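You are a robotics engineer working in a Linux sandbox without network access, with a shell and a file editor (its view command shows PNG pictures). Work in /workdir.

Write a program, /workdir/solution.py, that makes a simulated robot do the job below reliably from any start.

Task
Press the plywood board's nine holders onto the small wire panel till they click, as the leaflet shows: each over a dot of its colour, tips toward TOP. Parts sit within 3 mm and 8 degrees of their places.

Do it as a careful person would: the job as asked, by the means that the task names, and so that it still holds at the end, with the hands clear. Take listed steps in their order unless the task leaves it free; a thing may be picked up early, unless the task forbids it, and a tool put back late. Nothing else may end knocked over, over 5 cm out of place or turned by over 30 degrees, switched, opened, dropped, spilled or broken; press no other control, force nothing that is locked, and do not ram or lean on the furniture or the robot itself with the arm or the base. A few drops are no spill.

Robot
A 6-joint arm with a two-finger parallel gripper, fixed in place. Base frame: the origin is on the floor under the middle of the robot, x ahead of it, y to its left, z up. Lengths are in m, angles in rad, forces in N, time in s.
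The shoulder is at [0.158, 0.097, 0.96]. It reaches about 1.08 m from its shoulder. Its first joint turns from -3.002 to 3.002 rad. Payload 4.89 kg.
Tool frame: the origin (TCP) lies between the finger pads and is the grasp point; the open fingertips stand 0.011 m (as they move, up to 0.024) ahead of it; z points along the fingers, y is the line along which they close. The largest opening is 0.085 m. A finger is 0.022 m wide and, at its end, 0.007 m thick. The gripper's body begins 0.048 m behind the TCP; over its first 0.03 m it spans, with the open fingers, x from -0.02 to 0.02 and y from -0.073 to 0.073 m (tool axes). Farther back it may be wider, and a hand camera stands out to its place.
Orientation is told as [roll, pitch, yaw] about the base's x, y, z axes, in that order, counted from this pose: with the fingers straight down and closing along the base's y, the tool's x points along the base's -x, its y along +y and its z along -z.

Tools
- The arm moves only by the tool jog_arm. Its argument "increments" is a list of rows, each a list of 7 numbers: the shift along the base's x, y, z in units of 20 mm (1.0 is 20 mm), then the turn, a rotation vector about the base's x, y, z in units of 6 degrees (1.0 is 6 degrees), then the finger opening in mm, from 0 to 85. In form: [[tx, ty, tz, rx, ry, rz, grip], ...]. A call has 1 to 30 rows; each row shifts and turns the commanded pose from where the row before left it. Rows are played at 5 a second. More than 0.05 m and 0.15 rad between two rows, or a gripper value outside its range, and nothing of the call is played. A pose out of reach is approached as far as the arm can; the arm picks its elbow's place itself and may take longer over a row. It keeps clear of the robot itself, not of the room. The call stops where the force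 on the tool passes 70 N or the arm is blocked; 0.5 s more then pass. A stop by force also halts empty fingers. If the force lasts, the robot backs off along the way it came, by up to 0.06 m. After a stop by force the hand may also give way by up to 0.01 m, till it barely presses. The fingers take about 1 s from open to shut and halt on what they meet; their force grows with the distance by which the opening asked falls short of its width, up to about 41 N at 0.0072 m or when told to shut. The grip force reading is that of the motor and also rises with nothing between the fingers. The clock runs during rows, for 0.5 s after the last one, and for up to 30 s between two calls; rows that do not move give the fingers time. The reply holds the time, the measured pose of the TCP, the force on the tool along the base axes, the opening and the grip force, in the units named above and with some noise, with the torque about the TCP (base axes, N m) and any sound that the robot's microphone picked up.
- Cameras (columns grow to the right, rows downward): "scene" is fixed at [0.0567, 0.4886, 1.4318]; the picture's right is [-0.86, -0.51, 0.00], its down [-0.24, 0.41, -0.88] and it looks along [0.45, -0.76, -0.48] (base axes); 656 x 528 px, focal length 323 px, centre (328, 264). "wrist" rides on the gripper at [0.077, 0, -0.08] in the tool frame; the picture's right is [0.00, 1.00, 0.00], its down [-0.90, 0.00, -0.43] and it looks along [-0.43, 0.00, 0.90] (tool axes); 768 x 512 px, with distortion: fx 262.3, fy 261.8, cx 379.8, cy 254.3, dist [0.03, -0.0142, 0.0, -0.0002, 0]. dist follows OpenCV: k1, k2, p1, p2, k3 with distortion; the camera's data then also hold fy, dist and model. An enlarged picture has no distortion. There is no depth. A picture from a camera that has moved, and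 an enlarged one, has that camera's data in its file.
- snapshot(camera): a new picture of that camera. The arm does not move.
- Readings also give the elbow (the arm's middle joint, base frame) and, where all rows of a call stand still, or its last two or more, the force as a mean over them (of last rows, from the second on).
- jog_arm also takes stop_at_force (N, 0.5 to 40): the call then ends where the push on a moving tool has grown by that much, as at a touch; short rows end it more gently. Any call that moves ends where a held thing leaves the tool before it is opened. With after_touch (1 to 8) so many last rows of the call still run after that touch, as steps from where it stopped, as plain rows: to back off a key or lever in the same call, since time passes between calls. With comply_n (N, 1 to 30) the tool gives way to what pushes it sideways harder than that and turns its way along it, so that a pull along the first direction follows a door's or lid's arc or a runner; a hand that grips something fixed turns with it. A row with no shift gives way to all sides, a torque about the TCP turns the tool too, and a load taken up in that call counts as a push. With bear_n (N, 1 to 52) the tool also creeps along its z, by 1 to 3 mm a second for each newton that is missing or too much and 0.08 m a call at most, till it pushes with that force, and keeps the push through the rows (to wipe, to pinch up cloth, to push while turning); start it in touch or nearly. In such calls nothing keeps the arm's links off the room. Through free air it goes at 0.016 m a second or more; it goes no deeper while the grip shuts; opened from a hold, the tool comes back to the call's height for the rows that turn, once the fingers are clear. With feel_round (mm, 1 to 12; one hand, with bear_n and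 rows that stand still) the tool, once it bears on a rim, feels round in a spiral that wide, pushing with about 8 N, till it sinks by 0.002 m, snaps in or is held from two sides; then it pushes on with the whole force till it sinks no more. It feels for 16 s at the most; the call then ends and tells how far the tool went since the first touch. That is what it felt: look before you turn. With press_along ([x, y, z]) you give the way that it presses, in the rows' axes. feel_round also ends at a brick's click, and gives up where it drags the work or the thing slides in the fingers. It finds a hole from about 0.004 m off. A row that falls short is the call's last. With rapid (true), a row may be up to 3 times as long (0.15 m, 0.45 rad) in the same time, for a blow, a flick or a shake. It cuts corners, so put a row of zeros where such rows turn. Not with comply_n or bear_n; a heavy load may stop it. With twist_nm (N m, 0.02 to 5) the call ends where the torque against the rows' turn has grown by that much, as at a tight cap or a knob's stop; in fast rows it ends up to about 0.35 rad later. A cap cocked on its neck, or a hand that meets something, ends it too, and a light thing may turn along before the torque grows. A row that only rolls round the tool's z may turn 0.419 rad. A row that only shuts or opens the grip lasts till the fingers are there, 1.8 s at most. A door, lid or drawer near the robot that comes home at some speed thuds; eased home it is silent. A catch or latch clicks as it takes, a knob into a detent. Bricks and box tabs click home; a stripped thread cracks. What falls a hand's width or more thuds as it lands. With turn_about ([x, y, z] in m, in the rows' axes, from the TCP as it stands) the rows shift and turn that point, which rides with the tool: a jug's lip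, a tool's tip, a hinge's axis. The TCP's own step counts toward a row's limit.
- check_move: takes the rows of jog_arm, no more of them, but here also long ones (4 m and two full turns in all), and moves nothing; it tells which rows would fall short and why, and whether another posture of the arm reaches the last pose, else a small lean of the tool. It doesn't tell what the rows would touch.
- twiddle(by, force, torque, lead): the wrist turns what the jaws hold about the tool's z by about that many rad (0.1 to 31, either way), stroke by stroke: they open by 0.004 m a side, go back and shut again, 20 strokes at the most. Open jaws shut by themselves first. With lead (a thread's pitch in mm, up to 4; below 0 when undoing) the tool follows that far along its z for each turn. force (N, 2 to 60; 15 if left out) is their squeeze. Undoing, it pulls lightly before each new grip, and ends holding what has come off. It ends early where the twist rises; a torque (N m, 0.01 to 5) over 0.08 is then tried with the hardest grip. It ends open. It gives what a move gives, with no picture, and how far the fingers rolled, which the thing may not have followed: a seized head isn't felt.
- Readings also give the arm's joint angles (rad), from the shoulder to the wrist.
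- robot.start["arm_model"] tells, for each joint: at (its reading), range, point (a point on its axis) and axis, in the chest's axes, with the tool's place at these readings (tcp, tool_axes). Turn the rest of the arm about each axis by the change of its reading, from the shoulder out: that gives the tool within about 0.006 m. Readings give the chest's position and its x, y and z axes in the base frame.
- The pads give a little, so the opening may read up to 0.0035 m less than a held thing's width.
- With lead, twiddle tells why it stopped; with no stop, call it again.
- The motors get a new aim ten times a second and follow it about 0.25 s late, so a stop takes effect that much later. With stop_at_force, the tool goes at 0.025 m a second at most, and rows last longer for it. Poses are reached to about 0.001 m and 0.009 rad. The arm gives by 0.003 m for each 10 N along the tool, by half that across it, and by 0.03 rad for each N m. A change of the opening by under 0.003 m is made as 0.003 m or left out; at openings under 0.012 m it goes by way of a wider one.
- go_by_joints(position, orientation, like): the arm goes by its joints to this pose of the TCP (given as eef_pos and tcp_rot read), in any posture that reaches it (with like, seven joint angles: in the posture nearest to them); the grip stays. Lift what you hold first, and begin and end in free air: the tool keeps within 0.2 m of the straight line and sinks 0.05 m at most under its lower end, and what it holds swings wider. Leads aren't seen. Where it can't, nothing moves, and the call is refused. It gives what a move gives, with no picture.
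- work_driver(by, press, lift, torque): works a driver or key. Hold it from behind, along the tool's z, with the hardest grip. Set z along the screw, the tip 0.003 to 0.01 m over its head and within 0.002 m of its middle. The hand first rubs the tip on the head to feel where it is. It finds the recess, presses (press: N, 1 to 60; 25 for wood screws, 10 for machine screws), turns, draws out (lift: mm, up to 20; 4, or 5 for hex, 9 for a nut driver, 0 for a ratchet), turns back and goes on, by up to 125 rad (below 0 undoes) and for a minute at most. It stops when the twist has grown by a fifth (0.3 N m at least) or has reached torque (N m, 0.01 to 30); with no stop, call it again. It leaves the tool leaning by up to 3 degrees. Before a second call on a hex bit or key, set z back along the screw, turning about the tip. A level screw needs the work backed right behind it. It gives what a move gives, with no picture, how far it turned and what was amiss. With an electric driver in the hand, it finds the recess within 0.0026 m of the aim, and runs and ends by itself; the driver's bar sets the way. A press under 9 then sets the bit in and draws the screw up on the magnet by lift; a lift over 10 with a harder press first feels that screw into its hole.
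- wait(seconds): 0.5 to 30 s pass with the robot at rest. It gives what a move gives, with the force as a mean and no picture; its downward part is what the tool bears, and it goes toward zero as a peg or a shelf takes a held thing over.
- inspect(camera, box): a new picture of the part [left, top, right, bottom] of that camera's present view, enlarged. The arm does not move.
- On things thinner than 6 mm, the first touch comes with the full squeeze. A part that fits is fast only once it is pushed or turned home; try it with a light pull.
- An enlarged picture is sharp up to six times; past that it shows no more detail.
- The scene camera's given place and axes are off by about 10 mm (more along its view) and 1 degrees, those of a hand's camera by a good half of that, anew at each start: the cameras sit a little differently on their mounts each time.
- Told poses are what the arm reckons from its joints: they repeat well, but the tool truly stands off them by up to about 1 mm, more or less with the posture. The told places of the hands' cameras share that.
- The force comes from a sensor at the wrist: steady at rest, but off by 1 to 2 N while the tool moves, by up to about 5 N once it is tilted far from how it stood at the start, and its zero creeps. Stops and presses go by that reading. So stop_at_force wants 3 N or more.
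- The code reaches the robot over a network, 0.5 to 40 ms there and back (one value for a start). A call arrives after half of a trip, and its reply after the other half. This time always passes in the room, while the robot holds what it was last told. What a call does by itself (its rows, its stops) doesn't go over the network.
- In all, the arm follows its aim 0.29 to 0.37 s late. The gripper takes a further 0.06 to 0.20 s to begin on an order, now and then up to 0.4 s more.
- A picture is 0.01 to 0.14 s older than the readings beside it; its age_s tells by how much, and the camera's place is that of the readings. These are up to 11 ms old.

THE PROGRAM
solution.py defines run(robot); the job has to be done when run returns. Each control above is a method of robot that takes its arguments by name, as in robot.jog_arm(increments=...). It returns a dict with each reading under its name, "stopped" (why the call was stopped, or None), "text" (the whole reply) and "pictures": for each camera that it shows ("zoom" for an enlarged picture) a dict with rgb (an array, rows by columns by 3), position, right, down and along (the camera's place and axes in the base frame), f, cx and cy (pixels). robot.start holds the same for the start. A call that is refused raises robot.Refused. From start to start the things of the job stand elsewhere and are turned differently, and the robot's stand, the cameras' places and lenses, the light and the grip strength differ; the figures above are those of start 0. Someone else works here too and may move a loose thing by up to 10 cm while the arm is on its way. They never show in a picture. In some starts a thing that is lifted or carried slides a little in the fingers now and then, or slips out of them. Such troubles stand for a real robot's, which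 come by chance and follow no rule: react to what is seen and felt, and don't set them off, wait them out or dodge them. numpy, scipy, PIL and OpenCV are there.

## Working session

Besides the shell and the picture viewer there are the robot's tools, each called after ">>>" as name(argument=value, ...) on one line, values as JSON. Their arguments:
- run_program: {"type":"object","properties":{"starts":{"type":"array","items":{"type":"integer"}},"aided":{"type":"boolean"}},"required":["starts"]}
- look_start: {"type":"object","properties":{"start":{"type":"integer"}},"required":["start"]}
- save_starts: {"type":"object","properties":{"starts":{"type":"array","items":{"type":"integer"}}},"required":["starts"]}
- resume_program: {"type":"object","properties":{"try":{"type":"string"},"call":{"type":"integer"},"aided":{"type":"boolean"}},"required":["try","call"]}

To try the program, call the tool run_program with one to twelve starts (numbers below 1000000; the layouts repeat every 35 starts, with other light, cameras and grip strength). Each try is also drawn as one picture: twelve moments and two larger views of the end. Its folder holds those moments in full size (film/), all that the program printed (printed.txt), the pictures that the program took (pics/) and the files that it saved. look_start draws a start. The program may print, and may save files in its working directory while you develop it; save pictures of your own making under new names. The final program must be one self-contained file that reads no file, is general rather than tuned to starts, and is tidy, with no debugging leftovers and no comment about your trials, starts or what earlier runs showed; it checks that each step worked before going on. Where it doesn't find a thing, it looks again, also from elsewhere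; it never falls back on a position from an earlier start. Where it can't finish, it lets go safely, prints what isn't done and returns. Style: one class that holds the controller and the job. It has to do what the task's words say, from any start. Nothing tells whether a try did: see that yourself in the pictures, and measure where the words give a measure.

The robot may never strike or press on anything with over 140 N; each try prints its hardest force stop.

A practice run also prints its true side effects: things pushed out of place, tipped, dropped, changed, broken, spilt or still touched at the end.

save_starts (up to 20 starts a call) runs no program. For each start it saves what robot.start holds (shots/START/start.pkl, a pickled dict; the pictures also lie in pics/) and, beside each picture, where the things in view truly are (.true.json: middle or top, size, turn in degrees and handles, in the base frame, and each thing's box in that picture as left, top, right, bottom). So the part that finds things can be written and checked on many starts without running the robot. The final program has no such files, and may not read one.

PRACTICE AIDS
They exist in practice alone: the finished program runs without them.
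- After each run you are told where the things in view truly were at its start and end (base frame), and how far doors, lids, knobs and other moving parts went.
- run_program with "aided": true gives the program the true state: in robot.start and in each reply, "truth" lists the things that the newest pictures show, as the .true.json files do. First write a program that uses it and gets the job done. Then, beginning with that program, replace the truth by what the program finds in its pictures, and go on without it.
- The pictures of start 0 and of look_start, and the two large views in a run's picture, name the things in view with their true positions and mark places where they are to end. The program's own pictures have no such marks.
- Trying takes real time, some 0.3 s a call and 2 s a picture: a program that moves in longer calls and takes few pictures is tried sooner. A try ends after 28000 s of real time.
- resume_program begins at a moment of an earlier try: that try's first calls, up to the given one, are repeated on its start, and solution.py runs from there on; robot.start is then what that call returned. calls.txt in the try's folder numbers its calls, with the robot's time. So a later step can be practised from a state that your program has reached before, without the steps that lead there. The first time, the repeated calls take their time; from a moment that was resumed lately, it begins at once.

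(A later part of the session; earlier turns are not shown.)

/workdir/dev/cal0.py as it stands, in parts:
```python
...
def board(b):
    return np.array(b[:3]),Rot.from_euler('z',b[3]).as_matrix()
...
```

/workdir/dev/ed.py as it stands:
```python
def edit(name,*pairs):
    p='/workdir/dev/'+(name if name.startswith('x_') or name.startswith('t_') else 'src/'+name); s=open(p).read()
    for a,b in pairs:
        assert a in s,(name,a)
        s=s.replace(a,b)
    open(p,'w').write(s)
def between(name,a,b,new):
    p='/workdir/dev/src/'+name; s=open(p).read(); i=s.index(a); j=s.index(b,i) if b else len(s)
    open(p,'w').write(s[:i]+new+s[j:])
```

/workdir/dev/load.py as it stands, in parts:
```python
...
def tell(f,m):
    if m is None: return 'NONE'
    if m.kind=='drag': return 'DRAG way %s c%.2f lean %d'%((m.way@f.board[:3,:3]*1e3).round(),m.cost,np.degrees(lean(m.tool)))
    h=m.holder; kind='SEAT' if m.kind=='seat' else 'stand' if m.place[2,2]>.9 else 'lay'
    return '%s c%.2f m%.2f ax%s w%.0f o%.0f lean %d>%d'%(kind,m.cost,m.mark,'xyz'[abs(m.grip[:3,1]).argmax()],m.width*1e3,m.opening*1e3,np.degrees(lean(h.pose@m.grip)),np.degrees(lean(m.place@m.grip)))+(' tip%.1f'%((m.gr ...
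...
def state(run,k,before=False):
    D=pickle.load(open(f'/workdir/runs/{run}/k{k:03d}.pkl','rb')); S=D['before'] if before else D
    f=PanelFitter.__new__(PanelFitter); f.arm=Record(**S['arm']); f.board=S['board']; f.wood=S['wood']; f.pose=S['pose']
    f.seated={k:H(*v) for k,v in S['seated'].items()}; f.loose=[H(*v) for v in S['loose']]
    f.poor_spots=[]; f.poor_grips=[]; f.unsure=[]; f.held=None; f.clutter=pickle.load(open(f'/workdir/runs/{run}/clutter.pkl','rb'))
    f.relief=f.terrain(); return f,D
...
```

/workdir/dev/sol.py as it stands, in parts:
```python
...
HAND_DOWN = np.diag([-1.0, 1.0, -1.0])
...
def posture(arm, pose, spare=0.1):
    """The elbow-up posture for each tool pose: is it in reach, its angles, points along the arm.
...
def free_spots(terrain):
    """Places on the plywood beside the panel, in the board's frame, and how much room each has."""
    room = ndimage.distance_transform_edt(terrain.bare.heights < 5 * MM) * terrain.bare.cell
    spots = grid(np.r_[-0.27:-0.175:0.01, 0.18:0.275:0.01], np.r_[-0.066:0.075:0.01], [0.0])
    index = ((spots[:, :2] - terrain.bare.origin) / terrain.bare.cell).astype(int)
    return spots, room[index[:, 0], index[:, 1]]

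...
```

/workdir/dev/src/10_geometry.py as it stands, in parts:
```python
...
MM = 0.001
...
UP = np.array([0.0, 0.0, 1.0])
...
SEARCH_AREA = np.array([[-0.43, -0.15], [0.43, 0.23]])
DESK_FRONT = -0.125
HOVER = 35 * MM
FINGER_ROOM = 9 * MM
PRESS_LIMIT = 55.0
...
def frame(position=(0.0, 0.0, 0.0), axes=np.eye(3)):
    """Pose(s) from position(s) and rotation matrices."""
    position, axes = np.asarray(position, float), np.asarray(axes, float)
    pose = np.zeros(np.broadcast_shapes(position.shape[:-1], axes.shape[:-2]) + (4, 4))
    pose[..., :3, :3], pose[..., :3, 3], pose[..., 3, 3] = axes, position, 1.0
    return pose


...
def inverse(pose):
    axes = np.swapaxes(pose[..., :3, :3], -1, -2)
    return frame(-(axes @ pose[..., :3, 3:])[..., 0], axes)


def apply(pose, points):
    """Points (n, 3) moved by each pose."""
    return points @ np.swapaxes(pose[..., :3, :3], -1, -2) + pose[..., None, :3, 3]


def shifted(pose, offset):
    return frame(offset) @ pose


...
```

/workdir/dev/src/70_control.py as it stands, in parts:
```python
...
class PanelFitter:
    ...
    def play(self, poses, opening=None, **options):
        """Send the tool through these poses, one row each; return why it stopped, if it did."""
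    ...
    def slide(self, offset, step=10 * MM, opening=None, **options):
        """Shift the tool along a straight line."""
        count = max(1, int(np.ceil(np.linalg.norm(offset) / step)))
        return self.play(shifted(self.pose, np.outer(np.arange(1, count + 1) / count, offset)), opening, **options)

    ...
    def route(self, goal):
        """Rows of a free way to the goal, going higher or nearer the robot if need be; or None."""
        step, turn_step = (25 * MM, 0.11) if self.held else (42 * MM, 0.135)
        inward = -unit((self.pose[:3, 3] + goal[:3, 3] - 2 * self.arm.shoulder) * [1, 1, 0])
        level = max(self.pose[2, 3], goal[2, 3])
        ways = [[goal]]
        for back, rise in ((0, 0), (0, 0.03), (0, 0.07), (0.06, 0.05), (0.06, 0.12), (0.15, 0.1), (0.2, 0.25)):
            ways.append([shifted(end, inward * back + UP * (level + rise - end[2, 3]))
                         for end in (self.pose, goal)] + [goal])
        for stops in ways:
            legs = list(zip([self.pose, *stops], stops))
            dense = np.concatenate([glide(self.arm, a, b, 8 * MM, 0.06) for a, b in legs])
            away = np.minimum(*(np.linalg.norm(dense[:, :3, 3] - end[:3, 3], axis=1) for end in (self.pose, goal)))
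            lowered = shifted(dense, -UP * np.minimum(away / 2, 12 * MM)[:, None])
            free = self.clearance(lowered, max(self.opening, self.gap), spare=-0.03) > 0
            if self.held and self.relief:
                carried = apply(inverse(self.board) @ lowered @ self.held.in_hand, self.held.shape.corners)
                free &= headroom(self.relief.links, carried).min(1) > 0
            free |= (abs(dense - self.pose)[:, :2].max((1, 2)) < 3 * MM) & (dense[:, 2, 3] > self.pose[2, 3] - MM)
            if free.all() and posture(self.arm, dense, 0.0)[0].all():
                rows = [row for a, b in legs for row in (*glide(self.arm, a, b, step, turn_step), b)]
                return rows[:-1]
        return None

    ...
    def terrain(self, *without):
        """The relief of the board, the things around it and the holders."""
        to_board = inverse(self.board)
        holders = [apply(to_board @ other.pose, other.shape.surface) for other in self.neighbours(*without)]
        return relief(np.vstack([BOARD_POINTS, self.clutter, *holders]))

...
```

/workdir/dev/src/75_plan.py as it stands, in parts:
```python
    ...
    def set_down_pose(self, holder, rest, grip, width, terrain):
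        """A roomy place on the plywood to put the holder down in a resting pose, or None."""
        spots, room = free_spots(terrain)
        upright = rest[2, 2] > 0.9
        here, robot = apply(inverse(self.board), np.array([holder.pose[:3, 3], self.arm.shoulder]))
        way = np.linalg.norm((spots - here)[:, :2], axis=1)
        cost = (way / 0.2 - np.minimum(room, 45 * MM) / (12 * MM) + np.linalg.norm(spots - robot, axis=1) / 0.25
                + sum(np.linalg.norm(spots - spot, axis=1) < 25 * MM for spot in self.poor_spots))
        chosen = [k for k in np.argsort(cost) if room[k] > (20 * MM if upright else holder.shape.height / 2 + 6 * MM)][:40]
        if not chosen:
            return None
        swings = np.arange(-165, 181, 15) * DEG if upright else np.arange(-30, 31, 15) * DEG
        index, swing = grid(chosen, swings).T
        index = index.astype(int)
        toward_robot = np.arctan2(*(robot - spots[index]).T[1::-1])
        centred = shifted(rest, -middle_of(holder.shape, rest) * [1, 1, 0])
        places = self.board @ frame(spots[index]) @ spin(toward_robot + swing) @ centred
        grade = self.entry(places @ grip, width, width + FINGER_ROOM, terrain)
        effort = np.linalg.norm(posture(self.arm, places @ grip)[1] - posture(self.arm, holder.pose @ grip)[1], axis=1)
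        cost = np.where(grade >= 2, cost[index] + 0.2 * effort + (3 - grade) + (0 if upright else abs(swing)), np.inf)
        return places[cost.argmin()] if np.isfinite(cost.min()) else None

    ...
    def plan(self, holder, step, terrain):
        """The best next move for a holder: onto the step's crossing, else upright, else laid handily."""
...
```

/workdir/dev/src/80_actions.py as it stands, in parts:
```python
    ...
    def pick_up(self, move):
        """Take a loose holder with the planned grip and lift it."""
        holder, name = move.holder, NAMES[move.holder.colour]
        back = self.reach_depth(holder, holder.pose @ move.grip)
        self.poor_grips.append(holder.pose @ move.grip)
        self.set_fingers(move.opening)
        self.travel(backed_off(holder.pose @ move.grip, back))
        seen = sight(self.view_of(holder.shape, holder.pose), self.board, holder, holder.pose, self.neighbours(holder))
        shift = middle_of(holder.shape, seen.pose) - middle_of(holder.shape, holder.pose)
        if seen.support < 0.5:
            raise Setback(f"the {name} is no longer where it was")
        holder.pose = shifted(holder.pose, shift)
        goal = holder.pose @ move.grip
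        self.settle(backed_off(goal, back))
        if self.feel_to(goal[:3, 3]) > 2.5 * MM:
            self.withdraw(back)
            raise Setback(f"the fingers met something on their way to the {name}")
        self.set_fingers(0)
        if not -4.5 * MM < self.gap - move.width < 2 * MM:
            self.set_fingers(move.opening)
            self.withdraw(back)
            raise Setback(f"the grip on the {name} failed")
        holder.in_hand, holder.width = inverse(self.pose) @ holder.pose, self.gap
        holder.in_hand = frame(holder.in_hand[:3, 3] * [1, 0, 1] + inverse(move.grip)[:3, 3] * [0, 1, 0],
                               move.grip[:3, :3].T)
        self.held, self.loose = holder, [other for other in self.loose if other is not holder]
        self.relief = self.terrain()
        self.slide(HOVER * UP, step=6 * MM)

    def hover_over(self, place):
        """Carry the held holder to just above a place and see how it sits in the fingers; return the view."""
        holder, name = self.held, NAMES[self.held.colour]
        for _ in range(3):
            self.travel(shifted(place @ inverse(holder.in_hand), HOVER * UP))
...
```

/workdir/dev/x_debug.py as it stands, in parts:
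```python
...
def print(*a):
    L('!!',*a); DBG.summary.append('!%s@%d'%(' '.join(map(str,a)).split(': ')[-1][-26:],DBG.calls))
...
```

```bash
cd /workdir; for s in 1 6 8; do grep -B5 -A4 "slipped" runs/013_start$s/log.txt | grep -v -E "feel short|STEP|^--" | cut -c1-160; echo; done
```

```text
  look#11 call 318 [ 195. -114.   -1.] 3 views: blue[ 194 -114   -1] el0 az165 s1.85
 t640 call 318 lay blue[ 194 -114   -1] el0 az165 s1.85 c4.41 m0.39 axz w33 o42 lean 0>0 at[231 -39]
   sight#24 free x1 sup 0.95 d [ 0.1 -0.4  0.1] [ 0.2 -0.2  0.1] gap 42.0 
   STOP call 327 stopped in row 16: the held thing left the tool; the commanded pose is now the measured one gap 0.0 [-0.1  0.6  0.6]
!! Setback: the pen loop slipped out of the fingers
  look#12 call 334 [229. -56.  10.] 3 views: white[276 -13   9] el0 az-154 s1.62 | white[179 -14   9] el0 az174 s1.56 | blue[220 -60   8] el0 az-105 s1.81
 t673 call 334 stand blue[220 -60   8] el0 az-105 s1.81 c3.05 m0.27 axx w19 o28 lean 44>45 at[220 -66]
   sight#25 free x1 sup 0.95 d [ 0.4 -0.4  0.2] [-0.1  0.5  0.2] gap 28.0 
  look#23 call 616 [-270.   24.   16.] 3 views: white[-270   23   16] el89 az37 s1.74
 t1230 call 616 SEAT white[-270   23   16] el89 az37 s1.74 c-0.80 m0.86 axx w9 o18 lean 0>0 tip16.5
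   sight#51 free x1 sup 0.94 d [0.1 0.1 0.1] [-0.2  0.2 -0.2] gap 18.0 
   STOP call 625 stopped in row 12: the held thing left the tool; the commanded pose is now the measured one gap 0.0 [-0.7  0.4 -0.1]
!! Setback: the short clip hook slipped out of the fingers
  look#24 call 632 [-165.    7.   10.] 3 views: white[-217  -16    8] el0 az-123 s1.85
  look#25 call 638 [-217.  -16.    8.] 3 views: white[-217  -16    8] el0 az-123 s1.74
 t1273 call 638 stand white[-217  -16    8] el0 az-123 s1.74 c2.54 m0.53 axx w18 o27 lean 39>49 at[-200  -26]

 t132 call 72 SEAT black[-220  -26   11] el89 az-44 s1.68 c-1.22 m0.99 axy w18 o27 lean 0>0 tip10.5
   sight#2 free x1 sup 0.94 d [-0.7 -0.1 -0.3] [-0.2  1.1 -0.3] gap 27.2 
   sight#3 held x1 sup 0.74 d [ 0.  -1.  15.2] [ -0.  -16.2  -0.2] gap 14.8 SLID
   STOP call 85 stopped in row 1: the held thing left the tool; the commanded pose is now the measured one gap 0.0 [0.1 0.2 0.3]
!! Setback: the caliper sleeve slipped out of the fingers
  look#3 call 92 [-110.   35.   10.] 3 views: black[-125   53   13] el-26 az158 s1.51
 t174 call 92 lay black[-125   53   13] el-26 az158 s1.51 c4.18 m0.56 axx w18 o27 lean 1>25 at[-196  -33]
   sight#4 free x1 sup 0.88 d [-0.9  0.6 -0.5] [ 0.9 -0.2 -0.3] gap 26.8 
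  look#4 call 114 [-200.  -46.    9.] 3 views: black[-199  -46    8] el0 az-106 s1.59
 t224 call 114 stand black[-199  -46    8] el0 az-106 s1.59 c2.08 m0.78 axx w24 o33 lean 35>54 at[-210  -56]
   sight#6 free x1 sup 0.90 d [-0.5  0.9 -0.2] [ 0.1  0.5 -0.1] gap 33.2 
   STOP call 123 stopped in row 23: the held thing left the tool; the commanded pose is now the measured one gap 0.0 [ 0.8  1.  -0.7]
!! Setback: the caliper sleeve slipped out of the fingers
  look#5 call 130 [-210.  -55.   10.] 3 views: black[-212  -38   12] el88 az-171 s1.71
 t260 call 130 SEAT black[-212  -38   12] el88 az-171 s1.71 c-1.21 m0.99 axy w18 o27 lean 1>0 tip10.5
   sight#7 free x1 sup 0.92 d [-0.3  0.7 -0.1] [ 1.1 -0.7 -0.5] gap 26.8 
  look#26 call 675 [-280.   -2.    9.] 3 views: white[-279   -2    8] el0 az139 s1.77
 t1384 call 675 lay white[-279   -2    8] el0 az139 s1.77 c3.25 m0.97 axy w18 o27 lean 0>0 at[-265    0]
   sight#56 free x1 sup 0.91 d [0.1 0.1 0.1] [-0.2  0.3 -0.3] gap 26.8 
   STOP call 684 stopped in row 19: the held thing left the tool; the commanded pose is now the measured one gap 0.0 [-1.3 -0.5  0.1]
!! Setback: the short clip hook slipped out of the fingers
  look#27 call 691 [-267.  -16.   10.] 3 views: white[-272   -4    8] el-13 az-101 s1.72
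 t1412 call 691 lay white[-272   -4    8] el-13 az-101 s1.72 c3.28 m0.97 axy w18 o27 lean 8>4 at[-265   19]
   sight#57 free x1 sup 0.92 d [0.  0.8 0.1] [-0.4 -0.3 -0.2] gap 26.8 

  look#8 call 227 [250. -56.  32.] 3 views: green[250 -56  28] el89 az142 s1.77
 t454 call 227 SEAT green[250 -56  28] el89 az142 s1.77 c-0.67 m0.92 axx w9 o18 lean 0>0 tip27.0
   sight#16 free x1 sup 0.90 d [-0.3 -2.1 -0.1] [ 0.1  0.7 -0.6] gap 18.1 
   STOP call 236 stopped in row 5: the held thing left the tool; the commanded pose is now the measured one gap 0.0 [-0.2 -0.2  1. ]
!! Setback: the long clip hook slipped out of the fingers
  look#9 call 243 [200. -36.  10.] 3 views: white[195 -22   8] el0 az121 s1.71 | green[236 -53  28] el89 az168 s1.65
  look#10 call 249 [236. -53.  28.] 3 views: white[195 -22   8] el0 az121 s1.71 | green[236 -53  28] el89 az68 s1.72
 t501 call 249 SEAT green[236 -53  28] el89 az68 s1.72 c-0.67 m0.92 axx w9 o18 lean 0>0 tip27.0
  look#18 call 449 [240.  14.  16.] 3 views: white[195 -22   8] el0 az121 s1.71 | blue[242  14  15] el89 az-75 s1.84
 t894 call 449 SEAT blue[242  14  15] el89 az-75 s1.84 c-1.09 m1.00 axy w14 o23 lean 0>0 tip16.5
   sight#36 free x1 sup 0.91 d [-1.2  0.8 -0.6] [ 0.  -0.2 -0. ] gap 23.7 
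   STOP call 457 stopped in row 6: the held thing left the tool; the commanded pose is now the measured one gap 0.0 [-1.   0.4 -0.3]
!! Setback: the pen loop slipped out of the fingers
  look#19 call 464 [241.  15.  10.] 3 views: white[195 -22   8] el0 az121 s1.71 | blue[244  19  16] el89 az170 s1.74
 t920 call 464 SEAT blue[244  19  16] el89 az170 s1.74 c-0.68 m0.90 axy w14 o23 lean 0>0 tip16.5
   sight#37 free x1 sup 0.90 d [-1.   0.  -0.5] [-0.5 -0.2 -0.2] gap 22.9 
  look#21 call 517 [200. -47.  15.] 3 views: white[201 -48  16] el89 az-102 s1.75
 t1017 call 517 SEAT white[201 -48  16] el89 az-102 s1.75 c-0.80 m0.86 axx w9 o18 lean 0>0 tip16.5
   sight#42 free x1 sup 0.89 d [-1.7  0.2 -0.8] [0.5 0.9 0.2] gap 18.1 
   STOP call 525 stopped in row 6: the held thing left the tool; the commanded pose is now the measured one gap 0.0 [-1.1  0.   0.7]
!! Setback: the short clip hook slipped out of the fingers
  look#22 call 532 [202. -48.  10.] 3 views: white[234 -45   8] el0 az4 s1.68
  look#23 call 538 [234. -45.   8.] 3 views: white[235 -45   8] el0 az4 s1.73
 t1058 call 538 stand white[235 -45   8] el0 az4 s1.73 c2.63 m0.49 axx w9 o18 lean 45>44 at[220 -46]
```

```bash
cd /workdir/dev; export OMP_NUM_THREADS=1 PYTHONPATH=.:$PYTHONPATH; python3 - <<'E'
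from ed import *
edit('75_plan.py',
("""                + sum(np.linalg.norm(spots - spot, axis=1) < 25 * MM for spot in self.poor_spots))
""","""                + np.maximum(SAFE_FRONT - spots[:, 1], 0) / (30 * MM)
                + sum(np.linalg.norm(spots - spot, axis=1) < 25 * MM for spot in self.poor_spots))
        cost += 3 * ~posture(self.arm, self.board @ frame(spots + 0.08 * UP, HAND_DOWN))[0]
"""))
edit('10_geometry.py',("DESK_FRONT = -0.125\n","DESK_FRONT = -0.125\nSAFE_FRONT = -0.02\n"))
edit('80_actions.py',("""        self.relief = self.terrain()
        self.slide(HOVER * UP, step=6 * MM)

    def hover_over""","""        self.relief = self.terrain()
        self.slide(HOVER * UP, step=6 * MM)
        exposure = SAFE_FRONT - apply(inverse(self.board), holder.pose[None, :3, 3])[0, 1]
        if exposure > 40 * MM:  # away from the desk's edge before anything else
            self.play(self.route(shifted(self.pose, exposure * self.board[:3, 1])) or [])

    def hover_over"""))
edit('70_control.py',("((0, 0), (0, 0.03), (0, 0.07), (0.06, 0.05)","((0, 0), (0, 0.015), (0, 0.03), (0, 0.045), (0, 0.07), (0.06, 0.05)"))
E
grep -n "for back, rise" src/70_control.py; cd ..; python3 dev/build.py dev/x_debug.py; cd dev; python3 - <<'E'
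from load import *
for run in ('013_start1','013_start9','011_start5','011_start4'):
    f,D=state(run,1); spots,room=free_spots(f.relief)
    print(run,posture(f.arm,f.board@frame(spots+.08*UP,HAND_DOWN))[0].mean(),posture(f.arm,f.board@frame(spots+.08*UP,HAND_DOWN))[1][:,3].round(1)[[0,-1]])
    for h in f.loose[:4]: print('  ',h.colour,tell(f,f.plan(h,None,f.terrain(h))))
E
```

```text
112:        for back, rise in ((0, 0), (0, 0.015), (0, 0.03), (0, 0.045), (0, 0.07), (0.06, 0.05), (0.06, 0.12), (0.15, 0.1), (0.2, 0.25)):
013_start1 1.0 [1.7 1.1]
   blue lay c4.51 m0.35 axz w33 o42 lean 0>0 at[-265    0]
   blue lay c4.41 m0.39 axz w33 o42 lean 0>0 at[235  39]
   green stand c3.06 m0.34 axy w5 o14 lean 36>59 at[-209    4]
   orange stand c3.33 m0.18 axx w28 o37 lean 46>50 at[199  44]
013_start9 0.9066666666666666 [1.8 1.1]
   blue stand c2.41 m0.58 axy w14 o23 lean 41>45 at[-269  -16]
   green stand c3.06 m0.31 axy w5 o14 lean 46>49 at[-239  -16]
   orange lay c4.13 m0.54 axx w28 o37 lean 1>5 at[198  66]
   green lay c3.23 m0.99 axy w5 o14 lean 4>1 at[277  61]
011_start5 1.0 [1.4 0.8]
   blue lay c4.32 m0.45 axz w33 o42 lean 7>5 at[269  67]
   blue stand c3.09 m0.25 axx w19 o28 lean 44>45 at[-250  -16]
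   green lay c3.23 m0.99 axy w5 o14 lean 1>1 at[-209   12]
   green lay c4.51 m0.50 axz w57 o66 lean 6>6 at[213  98]
011_start4 0.9666666666666667 [1.9 1.2]
   blue lay c4.56 m0.33 axx w19 o28 lean 4>4 at[248  80]
   green stand c1.80 m0.83 axy w5 o14 lean 31>45 at[-250  -15]
   blue lay c4.38 m0.41 axz w33 o42 lean 0>0 at[-267   -1]
   white stand c1.00 m1.00 axx w18 o27 lean 0>0 at[200  33]
```

>>> run_program(starts=[10,11,12,13,14,15,16,17,18,19], aided=true)

```text
start 10: the program ran to its end; ended at 1237 s after 612 calls; force stops 0; side effects: none; picture: runs/014_start10/film.png
truly, at the start (base frame, m): caliper sleeve middle [0.879, 0.258, 0.869], turned -29.0 degrees; pliers fork middle [0.87, -0.243, 0.877], turned 67.0 degrees; long clip hook middle [0.871, 0.164, 0.877], turned 71.0 degrees; long clip hook middle [0.75, -0.332, 0.897], turned 180.0 degrees; pen loop middle [0.857, -0.332, 0.886], turned -90.0 degrees; pen loop middle [0.741, 0.244, 0.869], turned -110.0 degrees; short clip hook middle [0.799, 0.136, 0.878], turned -47.0 degrees; short clip hook middle [0.833, -0.298, 0.878], turned -62.0 degrees; short clip hook middle [0.793, -0.291, 0.878], turned 135.0 degrees; small wire panel middle [0.801, -0.07, 0.879], turned -90.0 degrees; tool panel project board middle [0.805, -0.07, 0.876], turned -90.0 degrees
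truly, at the end (base frame, m): caliper sleeve middle [0.837, 0.04, 0.884], turned -90.0 degrees; pliers fork middle [0.837, -0.033, 0.894], turned -90.0 degrees; long clip hook middle [0.837, -0.179, 0.9], turned -90.0 degrees; long clip hook middle [0.837, -0.106, 0.9], turned -90.0 degrees; pen loop middle [0.801, 0.003, 0.889], turned 90.0 degrees; pen loop middle [0.801, -0.143, 0.889], turned 90.0 degrees; short clip hook middle [0.764, 0.04, 0.888], turned -90.0 degrees; short clip hook middle [0.764, -0.179, 0.888], turned -90.0 degrees; short clip hook middle [0.764, -0.07, 0.888], turned -90.0 degrees; small wire panel middle [0.801, -0.07, 0.879], turned -90.0 degrees; tool panel project board middle [0.805, -0.07, 0.876], turned -90.0 degrees; printed hook middle [0.981, -0.066, 0.864], turned -140.0 degrees; thick printed peg middle [0.955, 0.005, 0.875], turned -90.0 degrees; filament scrap middle [0.983, -0.378, 0.861], turned -60.0 degrees; bench scale middle [1.065, -0.25, 0.869], turned -90.0 degrees; printed test cube middle [1.06, -0.085, 0.87], turned -75.0 degrees
truly, parts that move: bench scale tare button slides from 0 (shut) to 2 (open) mm: -0 at the start, -0 to -0 on the way, -0 at the end; print bed slides from -32 (shut) to 32 (open) mm: -0 at the start, -0 to -0 on the way, -0 at the end
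seated 9 real 1734 calls 612 blau blaS oral orau oraS greS grel greu greS bluS blul bluu bluS whiu whiS whiu whiS whil whiu whiS ! holders are pressed home.@612

start 11: the program ran to its end; ended at 1458 s after 726 calls; force stops 0; side effects: none; picture: runs/014_start11/film.png
truly, at the start (base frame, m): caliper sleeve middle [0.821, 0.303, 0.869], turned -60.0 degrees; pliers fork middle [0.965, -0.245, 0.876], turned -87.0 degrees; long clip hook middle [0.848, 0.23, 0.877], turned 154.0 degrees; long clip hook middle [0.974, -0.089, 0.868], turned -73.0 degrees; pen loop middle [0.869, -0.215, 0.878], turned -83.0 degrees; pen loop middle [0.859, 0.155, 0.878], turned -109.0 degrees; short clip hook middle [0.785, 0.18, 0.878], turned 97.0 degrees; short clip hook middle [0.909, -0.195, 0.878], turned 169.0 degrees; short clip hook middle [0.738, -0.151, 0.869], turned -75.0 degrees; small wire panel middle [0.851, -0.02, 0.879], turned -90.0 degrees
truly, at the end (base frame, m): caliper sleeve middle [0.888, 0.09, 0.884], turned -90.0 degrees; pliers fork middle [0.888, 0.017, 0.894], turned -90.0 degrees; long clip hook middle [0.888, -0.056, 0.9], turned -90.0 degrees; long clip hook middle [0.888, -0.129, 0.9], turned -90.0 degrees; pen loop middle [0.851, 0.053, 0.889], turned -90.0 degrees; pen loop middle [0.851, -0.093, 0.889], turned -90.0 degrees; short clip hook middle [0.815, 0.09, 0.888], turned -90.0 degrees; short clip hook middle [0.815, -0.02, 0.888], turned -90.0 degrees; short clip hook middle [0.815, -0.129, 0.888], turned -90.0 degrees; small wire panel middle [0.851, -0.02, 0.879], turned -90.0 degrees; tool panel project board middle [0.855, -0.02, 0.876], turned -90.0 degrees; printed hook middle [1.031, -0.016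, 0.864], turned -140.0 degrees; bench scale tare button middle [1.029, -0.255, 0.879], slid to -0.0 (shut 0.0, open 0.002); thick printed peg middle [1.005, 0.055, 0.875], turned -90.0 degrees; filament scrap middle [1.033, -0.328, 0.861], turned -60.0 degrees; printed peg middle [1.02, 0.105, 0.875], turned -90.0 degrees
truly, parts that move: bench scale tare button slides from 0 (shut) to 2 (open) mm: -0 at the start, -0 to -0 on the way, -0 at the end
seated 9 real 2021 calls 726 blal blau blaS orau oraS greu greS grel greu greS bluu bluS !slipped out of the fingers@347 bluu bluS bluu bluS whiu whiS whil whiu whiS whil !slipped out of the fingers@608 whiu whiS !slipped out of the fingers@647 whiu whiS ! holders are pressed home.@726

start 12: the program ran to its end; ended at 1375 s after 683 calls; force stops 0; side effects: none; picture: runs/014_start12/film.png
truly, at the start (base frame, m): caliper sleeve middle [0.762, 0.333, 0.878], turned 12.0 degrees; pliers fork middle [0.68, -0.099, 0.879], turned -81.0 degrees; long clip hook middle [0.69, 0.308, 0.877], turned 39.0 degrees; long clip hook middle [0.633, -0.097, 0.868], turned -81.0 degrees; pen loop middle [0.837, -0.123, 0.878], turned 2.0 degrees; pen loop middle [0.867, 0.04, 0.869], turned -172.0 degrees; short clip hook middle [0.644, 0.06, 0.869], turned -74.0 degrees; short clip hook middle [0.748, -0.168, 0.878], turned 85.0 degrees; short clip hook middle [0.677, -0.151, 0.878], turned 98.0 degrees; small wire panel middle [0.751, 0.08, 0.879], turned -90.0 degrees
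truly, at the end (base frame, m): caliper sleeve middle [0.787, 0.19, 0.884], turned -90.0 degrees; pliers fork middle [0.787, 0.117, 0.894], turned -90.0 degrees; long clip hook middle [0.787, 0.044, 0.9], turned -90.0 degrees; long clip hook middle [0.787, -0.029, 0.9], turned -90.0 degrees; pen loop middle [0.751, 0.153, 0.889], turned -90.0 degrees; pen loop middle [0.751, 0.007, 0.889], turned -90.0 degrees; short clip hook middle [0.714, -0.029, 0.888], turned -90.0 degrees; short clip hook middle [0.714, 0.19, 0.888], turned -90.0 degrees; short clip hook middle [0.714, 0.08, 0.888], turned -90.0 degrees; small wire panel middle [0.751, 0.08, 0.879], turned -90.0 degrees; tool panel project board middle [0.755, 0.08, 0.876], turned -90.0 degrees; bench scale tare button middle [0.929, -0.155, 0.879], slid to -0.0 (shut 0.0, open 0.002); printed hook middle [0.931, 0.084, 0.864], turned -140.0 degrees; thick printed peg middle [0.905, 0.155, 0.875], turned -90.0 degrees; filament scrap middle [0.933, -0.228, 0.861], turned -60.0 degrees; bench scale middle [1.015, -0.1, 0.869], turned -90.0 degrees
truly, parts that move: bench scale tare button slides from 0 (shut) to 2 (open) mm: -0 at the start, -0 to -0 on the way, -0 at the end; printer file button slides from 0 (shut) to 2 (open) mm: -0 at the start, -0 to -0 on the way, -0 at the end; printer heat button slides from 0 (shut) to 2 (open) mm: -0 at the start, -0 to -0 on the way, -0 at the end; printer print button slides from 0 (shut) to 2 (open) mm: -0 at the start, -0 to -0 on the way, -0 at the end; print bed slides from -32 (shut) to 32 (open) mm: -0 at the start, -0 to -0 on the way, -0 at the end
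seated 9 real 1919 calls 683 blau blaS orau oraS grel greu greS grel greu greS blul bluu bluS blul bluu bluS whil whiu whiS whiu whiS whil whiu whiS ! holders are pressed home.@683

start 13: the program ran to its end; ended at 1287 s after 637 calls; force stops 0; side effects: none; picture: runs/014_start13/film.png
truly, at the start (base frame, m): caliper sleeve middle [0.868, 0.159, 0.869], turned -176.0 degrees; pliers fork middle [0.838, -0.123, 0.879], turned 28.0 degrees; long clip hook middle [0.747, 0.268, 0.877], turned 72.0 degrees; long clip hook middle [0.637, -0.127, 0.868], turned -93.0 degrees; pen loop middle [0.866, -0.058, 0.875], turned -151.0 degrees; pen loop middle [0.681, 0.363, 0.879], turned 96.0 degrees; short clip hook middle [0.68, 0.287, 0.878], turned 40.0 degrees; short clip hook middle [0.736, -0.102, 0.878], turned 124.0 degrees; short clip hook middle [0.779, -0.146, 0.878], turned 77.0 degrees
truly, at the end (base frame, m): caliper sleeve middle [0.787, 0.19, 0.884], turned 90.0 degrees; pliers fork middle [0.787, 0.117, 0.894], turned -90.0 degrees; long clip hook middle [0.787, 0.044, 0.9], turned -90.0 degrees; long clip hook middle [0.787, -0.029, 0.9], turned -90.0 degrees; pen loop middle [0.751, 0.007, 0.889], turned 90.0 degrees; pen loop middle [0.751, 0.153, 0.889], turned 90.0 degrees; short clip hook middle [0.714, 0.19, 0.888], turned -90.0 degrees; short clip hook middle [0.714, 0.08, 0.888], turned -90.0 degrees; short clip hook middle [0.714, -0.029, 0.888], turned -90.0 degrees; small wire panel middle [0.751, 0.08, 0.879], turned -90.0 degrees; tool panel project board middle [0.755, 0.08, 0.876], turned -90.0 degrees; bench scale tare button middle [0.929, -0.155, 0.879], slid to -0.0 (shut 0.0, open 0.002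); printed hook middle [0.931, 0.084, 0.864], turned -140.0 degrees; thick printed peg middle [0.905, 0.155, 0.875], turned -90.0 degrees; filament scrap middle [0.933, -0.228, 0.861], turned -60.0 degrees; bench scale middle [1.015, -0.1, 0.869], turned -90.0 degrees
truly, parts that move: bench scale tare button slides from 0 (shut) to 2 (open) mm: -0 at the start, -0 to -0 on the way, -0 at the end; print head slides from 0 (shut) to 100 (open) mm: 90 at the start, 90 to 90 on the way, 90 at the end
seated 9 real 1858 calls 637 blal blau blaS oral orau oraS greu greS greu greS blul bluu bluS bluu bluS whiu whiS whiu whiS whil whiu whiS ! holders are pressed home.@637

start 14: the program ran to its end; ended at 1829 s after 924 calls; force stops 0; side effects: none; picture: runs/014_start14/film.png
truly, at the start (base frame, m): caliper sleeve middle [0.839, 0.327, 0.878], turned 179.0 degrees; pliers fork middle [0.892, -0.052, 0.877], turned 77.0 degrees; long clip hook middle [0.83, 0.396, 0.877], turned -45.0 degrees; long clip hook middle [0.789, -0.12, 0.877], turned 179.0 degrees; pen loop middle [0.907, -0.104, 0.878], turned 73.0 degrees; pen loop middle [0.775, 0.405, 0.878], turned -164.0 degrees; short clip hook middle [0.883, 0.44, 0.869], turned -174.0 degrees; short clip hook middle [0.831, -0.153, 0.878], turned 176.0 degrees; short clip hook middle [0.844, -0.072, 0.878], turned 70.0 degrees
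truly, at the end (base frame, m): caliper sleeve middle [0.887, 0.24, 0.884], turned -90.0 degrees; pliers fork middle [0.887, 0.167, 0.894], turned -90.0 degrees; long clip hook middle [0.887, 0.021, 0.9], turned -89.0 degrees; long clip hook middle [0.887, 0.094, 0.9], turned -90.0 degrees; pen loop middle [0.851, 0.057, 0.889], turned -90.0 degrees; pen loop middle [0.851, 0.203, 0.889], turned 90.0 degrees; short clip hook middle [0.814, 0.021, 0.888], turned -90.0 degrees; short clip hook middle [0.814, 0.24, 0.888], turned -90.0 degrees; short clip hook middle [0.814, 0.13, 0.888], turned -90.0 degrees; small wire panel middle [0.851, 0.13, 0.879], turned -90.0 degrees; tool panel project board middle [0.855, 0.13, 0.876], turned -90.0 degrees; bench scale tare button middle [1.029, -0.105, 0.879], slid to -0.0 (shut 0.0, open 0.002); printed hook middle [1.031, 0.134, 0.864], turned -140.0 degrees; thick printed peg middle [1.005, 0.205, 0.875], turned -90.0 degrees; bench scale middle [1.115, -0.05, 0.869], turned -90.0 degrees; filament scrap middle [1.033, -0.178, 0.861], turned -60.0 degrees
truly, parts that move: bench scale tare button slides from 0 (shut) to 2 (open) mm: -0 at the start, -0 to -0 on the way, -0 at the end; print bed slides from -32 (shut) to 32 (open) mm: -0 at the start, -0 to -0 on the way, -0 at the end; printer file button slides from 0 (shut) to 2 (open) mm: -0 at the start, -0 to -0 on the way, -0 at the end; printer heat button slides from 0 (shut) to 2 (open) mm: -0 at the start, -0 to -0 on the way, -0 at the end
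seated 9 real 2408 calls 924 blal ! is no longer where it was@53 blal blau !slipped out of the fingers@115 blau blaS oral orau oraS greu !slipped out of the fingers@266 greu greS !slipped out of the fingers@305 greu greS grel greu greS bluu bluS blul bluu bluS whiu whiS !ok don't go over the wires@662 !PARK@662 whiS whil whiu whiS whil whiu whiS !slipped out of the fingers@842 whiu whiS ! holders are pressed home.@924

start 15: the program did not end by itself; ended at 670 s after 352 calls; force stops 0; side effects: none; picture: runs/014_start15/film.png
truly, at the start (base frame, m): caliper sleeve middle [0.865, 0.351, 0.878], turned 24.0 degrees; pliers fork middle [0.8, -0.186, 0.877], turned 35.0 degrees; long clip hook middle [0.734, 0.182, 0.868], turned 108.0 degrees; long clip hook middle [0.911, -0.168, 0.877], turned 70.0 degrees; pen loop middle [0.877, -0.185, 0.878], turned -7.0 degrees; pen loop middle [0.966, 0.158, 0.876], turned -65.0 degrees; short clip hook middle [0.744, 0.306, 0.874], turned -171.0 degrees; short clip hook middle [0.828, -0.107, 0.878], turned 141.0 degrees; short clip hook middle [0.781, -0.11, 0.878], turned 14.0 degrees
truly, at the end (base frame, m): caliper sleeve middle [0.887, 0.189, 0.884], turned 90.0 degrees; pliers fork middle [0.887, 0.116, 0.894], turned -90.0 degrees; long clip hook middle [0.887, 0.043, 0.9], turned -90.0 degrees; long clip hook middle [0.824, -0.17, 0.897], turned -12.0 degrees; pen loop middle [0.877, -0.185, 0.878], turned -7.0 degrees; pen loop middle [0.966, 0.158, 0.876], turned -65.0 degrees; short clip hook middle [0.744, 0.306, 0.874], turned -171.0 degrees; short clip hook middle [0.903, -0.106, 0.878], turned 123.0 degrees; short clip hook middle [0.781, -0.11, 0.878], turned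 14.0 degrees; bench scale tare button middle [1.029, -0.155, 0.879], slid to -0.0 (shut 0.0, open 0.002); filament scrap middle [1.033, -0.228, 0.861], turned -60.0 degrees; tool panel leaflet middle [0.904, -0.471, 0.993], turned -110.0 degrees; small wire panel middle [0.851, 0.079, 0.879], turned -90.0 degrees; tool panel project board middle [0.855, 0.08, 0.876], turned -90.0 degrees; bench scale middle [1.115, -0.1, 0.869], turned -90.0 degrees; thick printed peg middle [1.005, 0.155, 0.875], turned -90.0 degrees
truly, parts that move: bench scale tare button slides from 0 (shut) to 2 (open) mm: -0 at the start, -0 to -0 on the way, -0 at the end; printer heat button slides from 0 (shut) to 2 (open) mm: -0 at the start, -0 to -0 on the way, -0 at the end

start 16: the program ran to its end; ended at 1292 s after 673 calls; force stops 0; side effects: none; picture: runs/014_start16/film.png
truly, at the start (base frame, m): caliper sleeve middle [0.913, 0.253, 0.878], turned 102.0 degrees; pliers fork middle [0.743, -0.022, 0.875], turned 67.0 degrees; long clip hook middle [0.854, 0.255, 0.877], turned 167.0 degrees; long clip hook middle [0.937, -0.226, 0.878], turned -72.0 degrees; pen loop middle [0.881, -0.22, 0.878], turned -49.0 degrees; pen loop middle [0.75, 0.337, 0.874], turned 40.0 degrees; short clip hook middle [0.769, 0.227, 0.878], turned 118.0 degrees; short clip hook middle [0.842, -0.218, 0.878], turned 37.0 degrees; short clip hook middle [0.911, -0.146, 0.878], turned -11.0 degrees; small wire panel middle [0.851, 0.03, 0.879], turned -90.0 degrees
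truly, at the end (base frame, m): caliper sleeve middle [0.887, 0.139, 0.884], turned 90.0 degrees; pliers fork middle [0.887, 0.066, 0.894], turned -90.0 degrees; long clip hook middle [0.887, -0.007, 0.9], turned -90.0 degrees; long clip hook middle [0.887, -0.08, 0.9], turned -90.0 degrees; pen loop middle [0.851, -0.043, 0.889], turned -90.0 degrees; pen loop middle [0.851, 0.103, 0.889], turned -90.0 degrees; short clip hook middle [0.814, 0.139, 0.888], turned -90.0 degrees; short clip hook middle [0.814, 0.03, 0.888], turned -90.0 degrees; short clip hook middle [0.814, -0.08, 0.888], turned -90.0 degrees; small wire panel middle [0.851, 0.03, 0.879], turned -90.0 degrees; tool panel project board middle [0.855, 0.03, 0.876], turned -90.0 degrees; printed hook middle [1.031, 0.034, 0.864], turned -140.0 degrees; bench scale tare button middle [1.029, -0.205, 0.879], slid to -0.0 (shut 0.0, open 0.002); printed test cube middle [1.11, 0.015, 0.87], turned -75.0 degrees; bench scale middle [1.115, -0.15, 0.869], turned -90.0 degrees; filament scrap middle [1.033, -0.278, 0.861], turned -60.0 degrees
truly, parts that move: bench scale tare button slides from 0 (shut) to 2 (open) mm: -0 at the start, -0 to -0 on the way, -0 at the end; print bed slides from -32 (shut) to 32 (open) mm: -0 at the start, -0 to -0 on the way, -0 at the end
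seated 9 real 1844 calls 673 blal blau blaS orau oraS greu greS grel greu greS !DOUBT@316 bluu bluS blul !slipped out of the fingers@390 bluu !slipped out of the fingers@406 bluS whiu whiS whil whiu whiS whil whiu whiS ! holders are pressed home.@673

start 17: the program ran to its end; ended at 1589 s after 737 calls; force stops 0; side effects: none; picture: runs/014_start17/film.png
truly, at the start (base frame, m): caliper sleeve middle [0.817, 0.357, 0.878], turned -49.0 degrees; pliers fork middle [0.882, -0.061, 0.878], turned 154.0 degrees; long clip hook middle [0.871, 0.324, 0.877], turned -70.0 degrees; long clip hook middle [0.789, -0.144, 0.877], turned 153.0 degrees; pen loop middle [0.916, -0.128, 0.875], turned -32.0 degrees; pen loop middle [0.693, 0.07, 0.875], turned 82.0 degrees; short clip hook middle [0.723, 0.342, 0.878], turned -141.0 degrees; short clip hook middle [0.88, -0.1, 0.878], turned -169.0 degrees; short clip hook middle [0.8, -0.073, 0.878], turned 169.0 degrees
truly, at the end (base frame, m): caliper sleeve middle [0.837, 0.239, 0.884], turned 90.0 degrees; pliers fork middle [0.837, 0.166, 0.894], turned -90.0 degrees; long clip hook middle [0.837, 0.02, 0.9], turned -89.0 degrees; long clip hook middle [0.837, 0.093, 0.9], turned -91.0 degrees; pen loop middle [0.801, 0.057, 0.889], turned 90.0 degrees; pen loop middle [0.801, 0.203, 0.889], turned 90.0 degrees; short clip hook middle [0.764, 0.02, 0.888], turned -90.0 degrees; short clip hook middle [0.764, 0.13, 0.888], turned -90.0 degrees; short clip hook middle [0.764, 0.239, 0.888], turned -91.0 degrees; small wire panel middle [0.801, 0.13, 0.879], turned -90.0 degrees; tool panel project board middle [0.805, 0.13, 0.876], turned -90.0 degrees; thick printed peg middle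 [0.955, 0.205, 0.875], turned -90.0 degrees; bench scale middle [1.065, -0.05, 0.869], turned -90.0 degrees; printed test cube middle [1.06, 0.115, 0.87], turned -75.0 degrees; printed peg middle [0.97, 0.255, 0.875], turned -90.0 degrees; printed hook middle [1.051, 0.221, 0.864], turned -65.0 degrees
truly, parts that move: bench scale tare button slides from 0 (shut) to 2 (open) mm: -0 at the start, -0 to -0 on the way, -0 at the end; printer file button slides from 0 (shut) to 2 (open) mm: -0 at the start, -0 to -0 on the way, -0 at the end
seated 9 real 2231 calls 737 blau blaS orau !slipped out of the fingers@107 oral whiu oral whiu oraD orau oraS greu greS grel greu greS bluu bluS blul bluu bluS whiS whiu whiS whiu whiS !slipped out of the fingers@662 whiu whiS ! holders are pressed home.@737

start 18: the program ran to its end; ended at 1341 s after 687 calls; force stops 0; side effects: none; picture: runs/014_start18/film.png
truly, at the start (base frame, m): caliper sleeve middle [0.815, 0.319, 0.878], turned 64.0 degrees; pliers fork middle [0.735, -0.155, 0.877], turned -169.0 degrees; long clip hook middle [0.688, 0.125, 0.868], turned -88.0 degrees; long clip hook middle [0.786, -0.118, 0.877], turned -122.0 degrees; pen loop middle [0.677, -0.115, 0.87], turned 125.0 degrees; pen loop middle [0.732, 0.397, 0.869], turned -73.0 degrees; short clip hook middle [0.867, 0.289, 0.878], turned -34.0 degrees; short clip hook middle [0.776, -0.192, 0.878], turned -172.0 degrees; short clip hook middle [0.917, -0.173, 0.869], turned 78.0 degrees
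truly, at the end (base frame, m): caliper sleeve middle [0.837, 0.189, 0.884], turned 90.0 degrees; pliers fork middle [0.837, 0.116, 0.894], turned -90.0 degrees; long clip hook middle [0.837, -0.03, 0.9], turned -89.0 degrees; long clip hook middle [0.837, 0.043, 0.9], turned -90.0 degrees; pen loop middle [0.801, 0.152, 0.889], turned -90.0 degrees; pen loop middle [0.801, 0.006, 0.889], turned -90.0 degrees; short clip hook middle [0.764, 0.079, 0.888], turned -90.0 degrees; short clip hook middle [0.764, 0.189, 0.888], turned -90.0 degrees; short clip hook middle [0.764, -0.03, 0.888], turned -90.0 degrees; small wire panel middle [0.801, 0.079, 0.879], turned -90.0 degrees; tool panel project board middle [0.805, 0.08, 0.876], turned -90.0 degrees; printed hook middle [0.981, 0.084, 0.864], turned -140.0 degrees; bench scale tare button middle [0.979, -0.155, 0.879], slid to -0.0 (shut 0.0, open 0.002); thick printed peg middle [0.955, 0.155, 0.875], turned -90.0 degrees; filament scrap middle [0.983, -0.228, 0.861], turned -60.0 degrees; printed peg middle [0.97, 0.205, 0.875], turned -90.0 degrees
truly, parts that move: bench scale tare button slides from 0 (shut) to 2 (open) mm: -0 at the start, -0 to -0 on the way, -0 at the end; printer print button slides from 0 (shut) to 2 (open) mm: -0 at the start, -0 to -0 on the way, -0 at the end; printer file button slides from 0 (shut) to 2 (open) mm: -0 at the start, -0 to -0 on the way, -0 at the end; print bed slides from -32 (shut) to 32 (open) mm: -0 at the start, -0 to -0 on the way, -0 at the end
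seated 9 real 1898 calls 687 blal blau blaS oral orau oraS greu greS grel greu greS bluu bluS blul bluu bluS whiu whiS whil whiu whiS whil whiu whiS ! holders are pressed home.@687

start 19: the program ran to its end; ended at 1285 s after 655 calls; force stops 0; side effects: none; picture: runs/014_start19/film.png
truly, at the start (base frame, m): caliper sleeve middle [0.749, 0.231, 0.878], turned 124.0 degrees; pliers fork middle [0.777, -0.195, 0.877], turned 2.0 degrees; long clip hook middle [0.804, 0.235, 0.877], turned -94.0 degrees; long clip hook middle [0.811, -0.292, 0.877], turned 163.0 degrees; pen loop middle [0.705, -0.241, 0.878], turned 137.0 degrees; pen loop middle [0.692, 0.24, 0.878], turned 155.0 degrees; short clip hook middle [0.747, 0.186, 0.878], turned 99.0 degrees; short clip hook middle [0.768, -0.264, 0.878], turned 49.0 degrees; short clip hook middle [0.865, -0.287, 0.869], turned 96.0 degrees; small wire panel middle [0.751, -0.02, 0.879], turned -90.0 degrees; tool panel project board middle [0.755, -0.02, 0.876], turned -90.0 degrees
truly, at the end (base frame, m): caliper sleeve middle [0.788, 0.089, 0.884], turned -90.0 degrees; pliers fork middle [0.788, 0.016, 0.894], turned -90.0 degrees; long clip hook middle [0.788, -0.13, 0.9], turned -90.0 degrees; long clip hook middle [0.788, -0.057, 0.9], turned -90.0 degrees; pen loop middle [0.751, -0.093, 0.889], turned 90.0 degrees; pen loop middle [0.751, 0.053, 0.889], turned 90.0 degrees; short clip hook middle [0.715, 0.089, 0.888], turned -90.0 degrees; short clip hook middle [0.715, -0.02, 0.888], turned -90.0 degrees; short clip hook middle [0.715, -0.13, 0.888], turned -90.0 degrees; small wire panel middle [0.751, -0.02, 0.879], turned -90.0 degrees; tool panel project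 board middle [0.755, -0.02, 0.876], turned -90.0 degrees; printed hook middle [0.931, -0.016, 0.864], turned -140.0 degrees; bench scale tare button middle [0.929, -0.255, 0.879], slid to -0.0 (shut 0.0, open 0.002); thick printed peg middle [0.905, 0.055, 0.875], turned -90.0 degrees; printed peg middle [0.92, 0.105, 0.875], turned -90.0 degrees; filament scrap middle [0.933, -0.328, 0.861], turned -60.0 degrees
truly, parts that move: bench scale tare button slides from 0 (shut) to 2 (open) mm: -0 at the start, -0 to -0 on the way, -0 at the end; print bed slides from -32 (shut) to 32 (open) mm: -0 at the start, -0 to -0 on the way, -0 at the end
seated 9 real 1845 calls 655 blal blau blaS orau oraS greu greS grel greu greS bluu bluS blul bluu bluS whiu whiS whiu whiS whil whiu whiS ! holders are pressed home.@655
```

```bash
cd /workdir; ls runs/014_start15 | grep -v "^[dk][0-9]"; cat runs/014_start15/printed.txt | tail -20; tail -5 runs/014_start15/calls.txt | cut -c1-250; grep -v -E "load|wires|feel short" runs/014_start15/log.txt | tail -50 | cut -c1-200; ls -l --time-style=full-iso runs/014_start15/log.txt runs/014_start15/k000.pkl runs/014_start14/log.txt runs/014_start16/log.txt; df -h /workdir | tail -1; du -sh runs; free -m
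```

```text
calls.txt
clutter.pkl
film
film.png
log.txt
pics
printed.txt
solution.py
348 664.9 s inspect
349 668.1 s jog_arm
350 668.1 s inspect
351 670.1 s jog_arm
352 670.1 s inspect
   sight#7 free x1 sup 0.95 d [ 0.1 -0.2  0. ] [-0.2  0.3 -0.1] gap 37.1 
   sight#8 held x1 sup 0.89 d [-0.4  0.1 -0.5] [0.1 0.1 0.4] gap 28.1 
STEP 2 call 146
  look#5 call 152 [260. -26.  22.] 3 views: white[188 -22   8] el0 az-129 s1.67 | blue[265  27   9] el0 az-6 s1.65 | orange[260 -26  21] el89 az48 s1.80
 t296 call 152 SEAT orange[260 -26  21] el89 az48 s1.80 c-1.00 m0.92 axx w28 o37 lean 0>0 tip13.5
   sight#9 free x1 sup 0.88 d [-0.   0.5  0.1] [0.1 0.2 0. ] gap 37.1 
   sight#10 held x1 sup 0.89 d [-0.3  0.2 -0.2] [ 0.  -0.1 -0.3] gap 28.1 
   sight#11 free x1 sup 0.93 d [-0.  -0.4  0.1] [ 0.1 -0.1  0.1] gap 37.1 
STEP 3 call 185
  look#6 call 191 [-102. -117.   -3.] 3 views: green[-103 -117   -3] el-6 az-161 s1.75
 t369 call 191 stand green[-103 -117   -3] el-6 az-161 s1.75 c2.88 m0.41 axy w5 o14 lean 56>40 at[-210  -16]
   sight#12 free x1 sup 0.97 d [0.4 0.6 0.2] [-0.2  0.7 -0. ] gap 13.9 
   sight#13 held x1 sup 0.94 d [0.2 0.2 0.1] [-0.2  0.6  0. ] gap 4.9 
STEP 3 call 208
  look#7 call 214 [-210.  -16.   28.] 3 views: green[-210  -16   28] el89 az-66 s1.77
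 t424 call 214 SEAT green[-210  -16   28] el89 az-66 s1.77 c-0.67 m0.92 axx w9 o18 lean 0>0 tip27.0
   sight#14 free x1 sup 0.93 d [-0.1  0.3  0.1] [0.1 0.1 0.3] gap 18.0 
   sight#15 held x1 sup 0.91 d [-0.1  0.6 -0. ] [0.2 0.4 0. ] gap 8.7 
   sight#16 free x1 sup 0.93 d [ 0.4 -0.6  0.2] [ 0.  -0.1  0.2] gap 18.0 
STEP 4 call 242
  look#8 call 248 [249.  61.   7.] 3 views: blue[265  26   8] el0 az-6 s1.81 | green[248  60   6] el-6 az160 s1.72
 t486 call 248 lay green[248  60   6] el-6 az160 s1.72 c3.24 m0.98 axy w5 o14 lean 1>1 at[204  72]
   sight#17 free x1 sup 0.95 d [0.3 0.2 0.2] [-0.3 -0.3  0.1] gap 13.9 
   sight#18 held x1 sup 0.96 d [-0.3  0.3 -0.2] [ 0.2 -0.2  0.2] gap 4.9 
   sight#19 held x1 sup 0.97 d [-0.  -0.3  0. ] [ 0.1 -0.1  0.1] gap 4.9 
!! Setback: something lies where the holder was to be put down
STEP 4 call 270
!! PARK
   sight#20 held x1 sup 0.97 d [-0.1 -0.2 -0.1] [-0.  -0.2 -0.2] gap 4.9 
   sight#21 held x1 sup 0.96 d [0.1 0.3 0.1] [0.1 0.  0.2] gap 4.9 
!! something lies where the holder was to be put down
!! BY TOUCH
   STOP call 285 stopped in row 12: the held thing left the tool; the commanded pose is now the measured one gap 0.0 [-0.6 -0.2 -0.6]
!! Setback: the long clip hook slipped out of the fingers
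STEP 4 call 286
  look#9 call 292 [-5. 24. 10.] 3 views: green[62 40 10] el5 az-85 s1.85
  look#10 call 298 [204.  72.  10.] 3 views: blue[265  26   8] el0 az-6 s1.81
  look#11 call 304 [204.  72.  10.] 3 views: blue[265  26   8] el0 az-6 s1.81
  look#12 call 310 [62. 40. 10.] 3 views: green[62 40 11] el5 az-86 s1.79
 t596 call 310 stand green[62 40 11] el5 az-86 s1.79 c3.18 m0.17 axx w9 o18 lean 44>39 at[200  44]
   sight#22 free x1 sup 0.87 d [-0.3  0.5 -0.1] [-0.3 -0.1  0.3] gap 18.0 
   sight#23 held x1 sup 0.98 d [ 0.3 -0.1  0.2] [0.2 0.3 0.5] gap 9.3 
   sight#24 held x1 sup 0.97 d [-0.5  0.5 -0.3] [-0.1  0.1 -0. ] gap 8.7 
!! Setback: something lies where the holder was to be put down
STEP 4 call 332
!! PARK
   sight#25 held x1 sup 0.96 d [ 0.2 -0.1  0.1] [-0.   0.1  0. ] gap 8.7 
STEP 4 call 340
  look#13 call 346 [200.  44.   0.] 3 views: white[188 -22   8] el0 az-129 s1.67 | blue[265  26   8] el0 az-6 s1.81
  look#14 call 352 [250. -26.  27.] 3 views: white[188 -22   8] el0 az-129 s1.67 | white[190 -69   8] el0 az103 s1.56 | blue[265  26   8] el0 az-6 s1.81 | green[250 -26  28] el89 az-46 s1.74
-rw-r--r-- 1 agent agent   20877 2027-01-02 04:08:29.854675859 +0000 runs/014_start14/log.txt
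-rw-r--r-- 1 agent agent 1395419 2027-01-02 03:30:45.225280702 +0000 runs/014_start15/k000.pkl
-rw-r--r-- 1 agent agent    7100 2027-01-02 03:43:41.169313430 +0000 runs/014_start15/log.txt
-rw-r--r-- 1 agent agent   14498 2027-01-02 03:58:39.833351335 +0000 runs/014_start16/log.txt
/dev/vda        252G  6.2G   76G   8% /
4.5G	runs
               total        used        free      shared  buff/cache   available
Mem:            3984         347        3609          13         259        3637
Swap:              0           0           0
```

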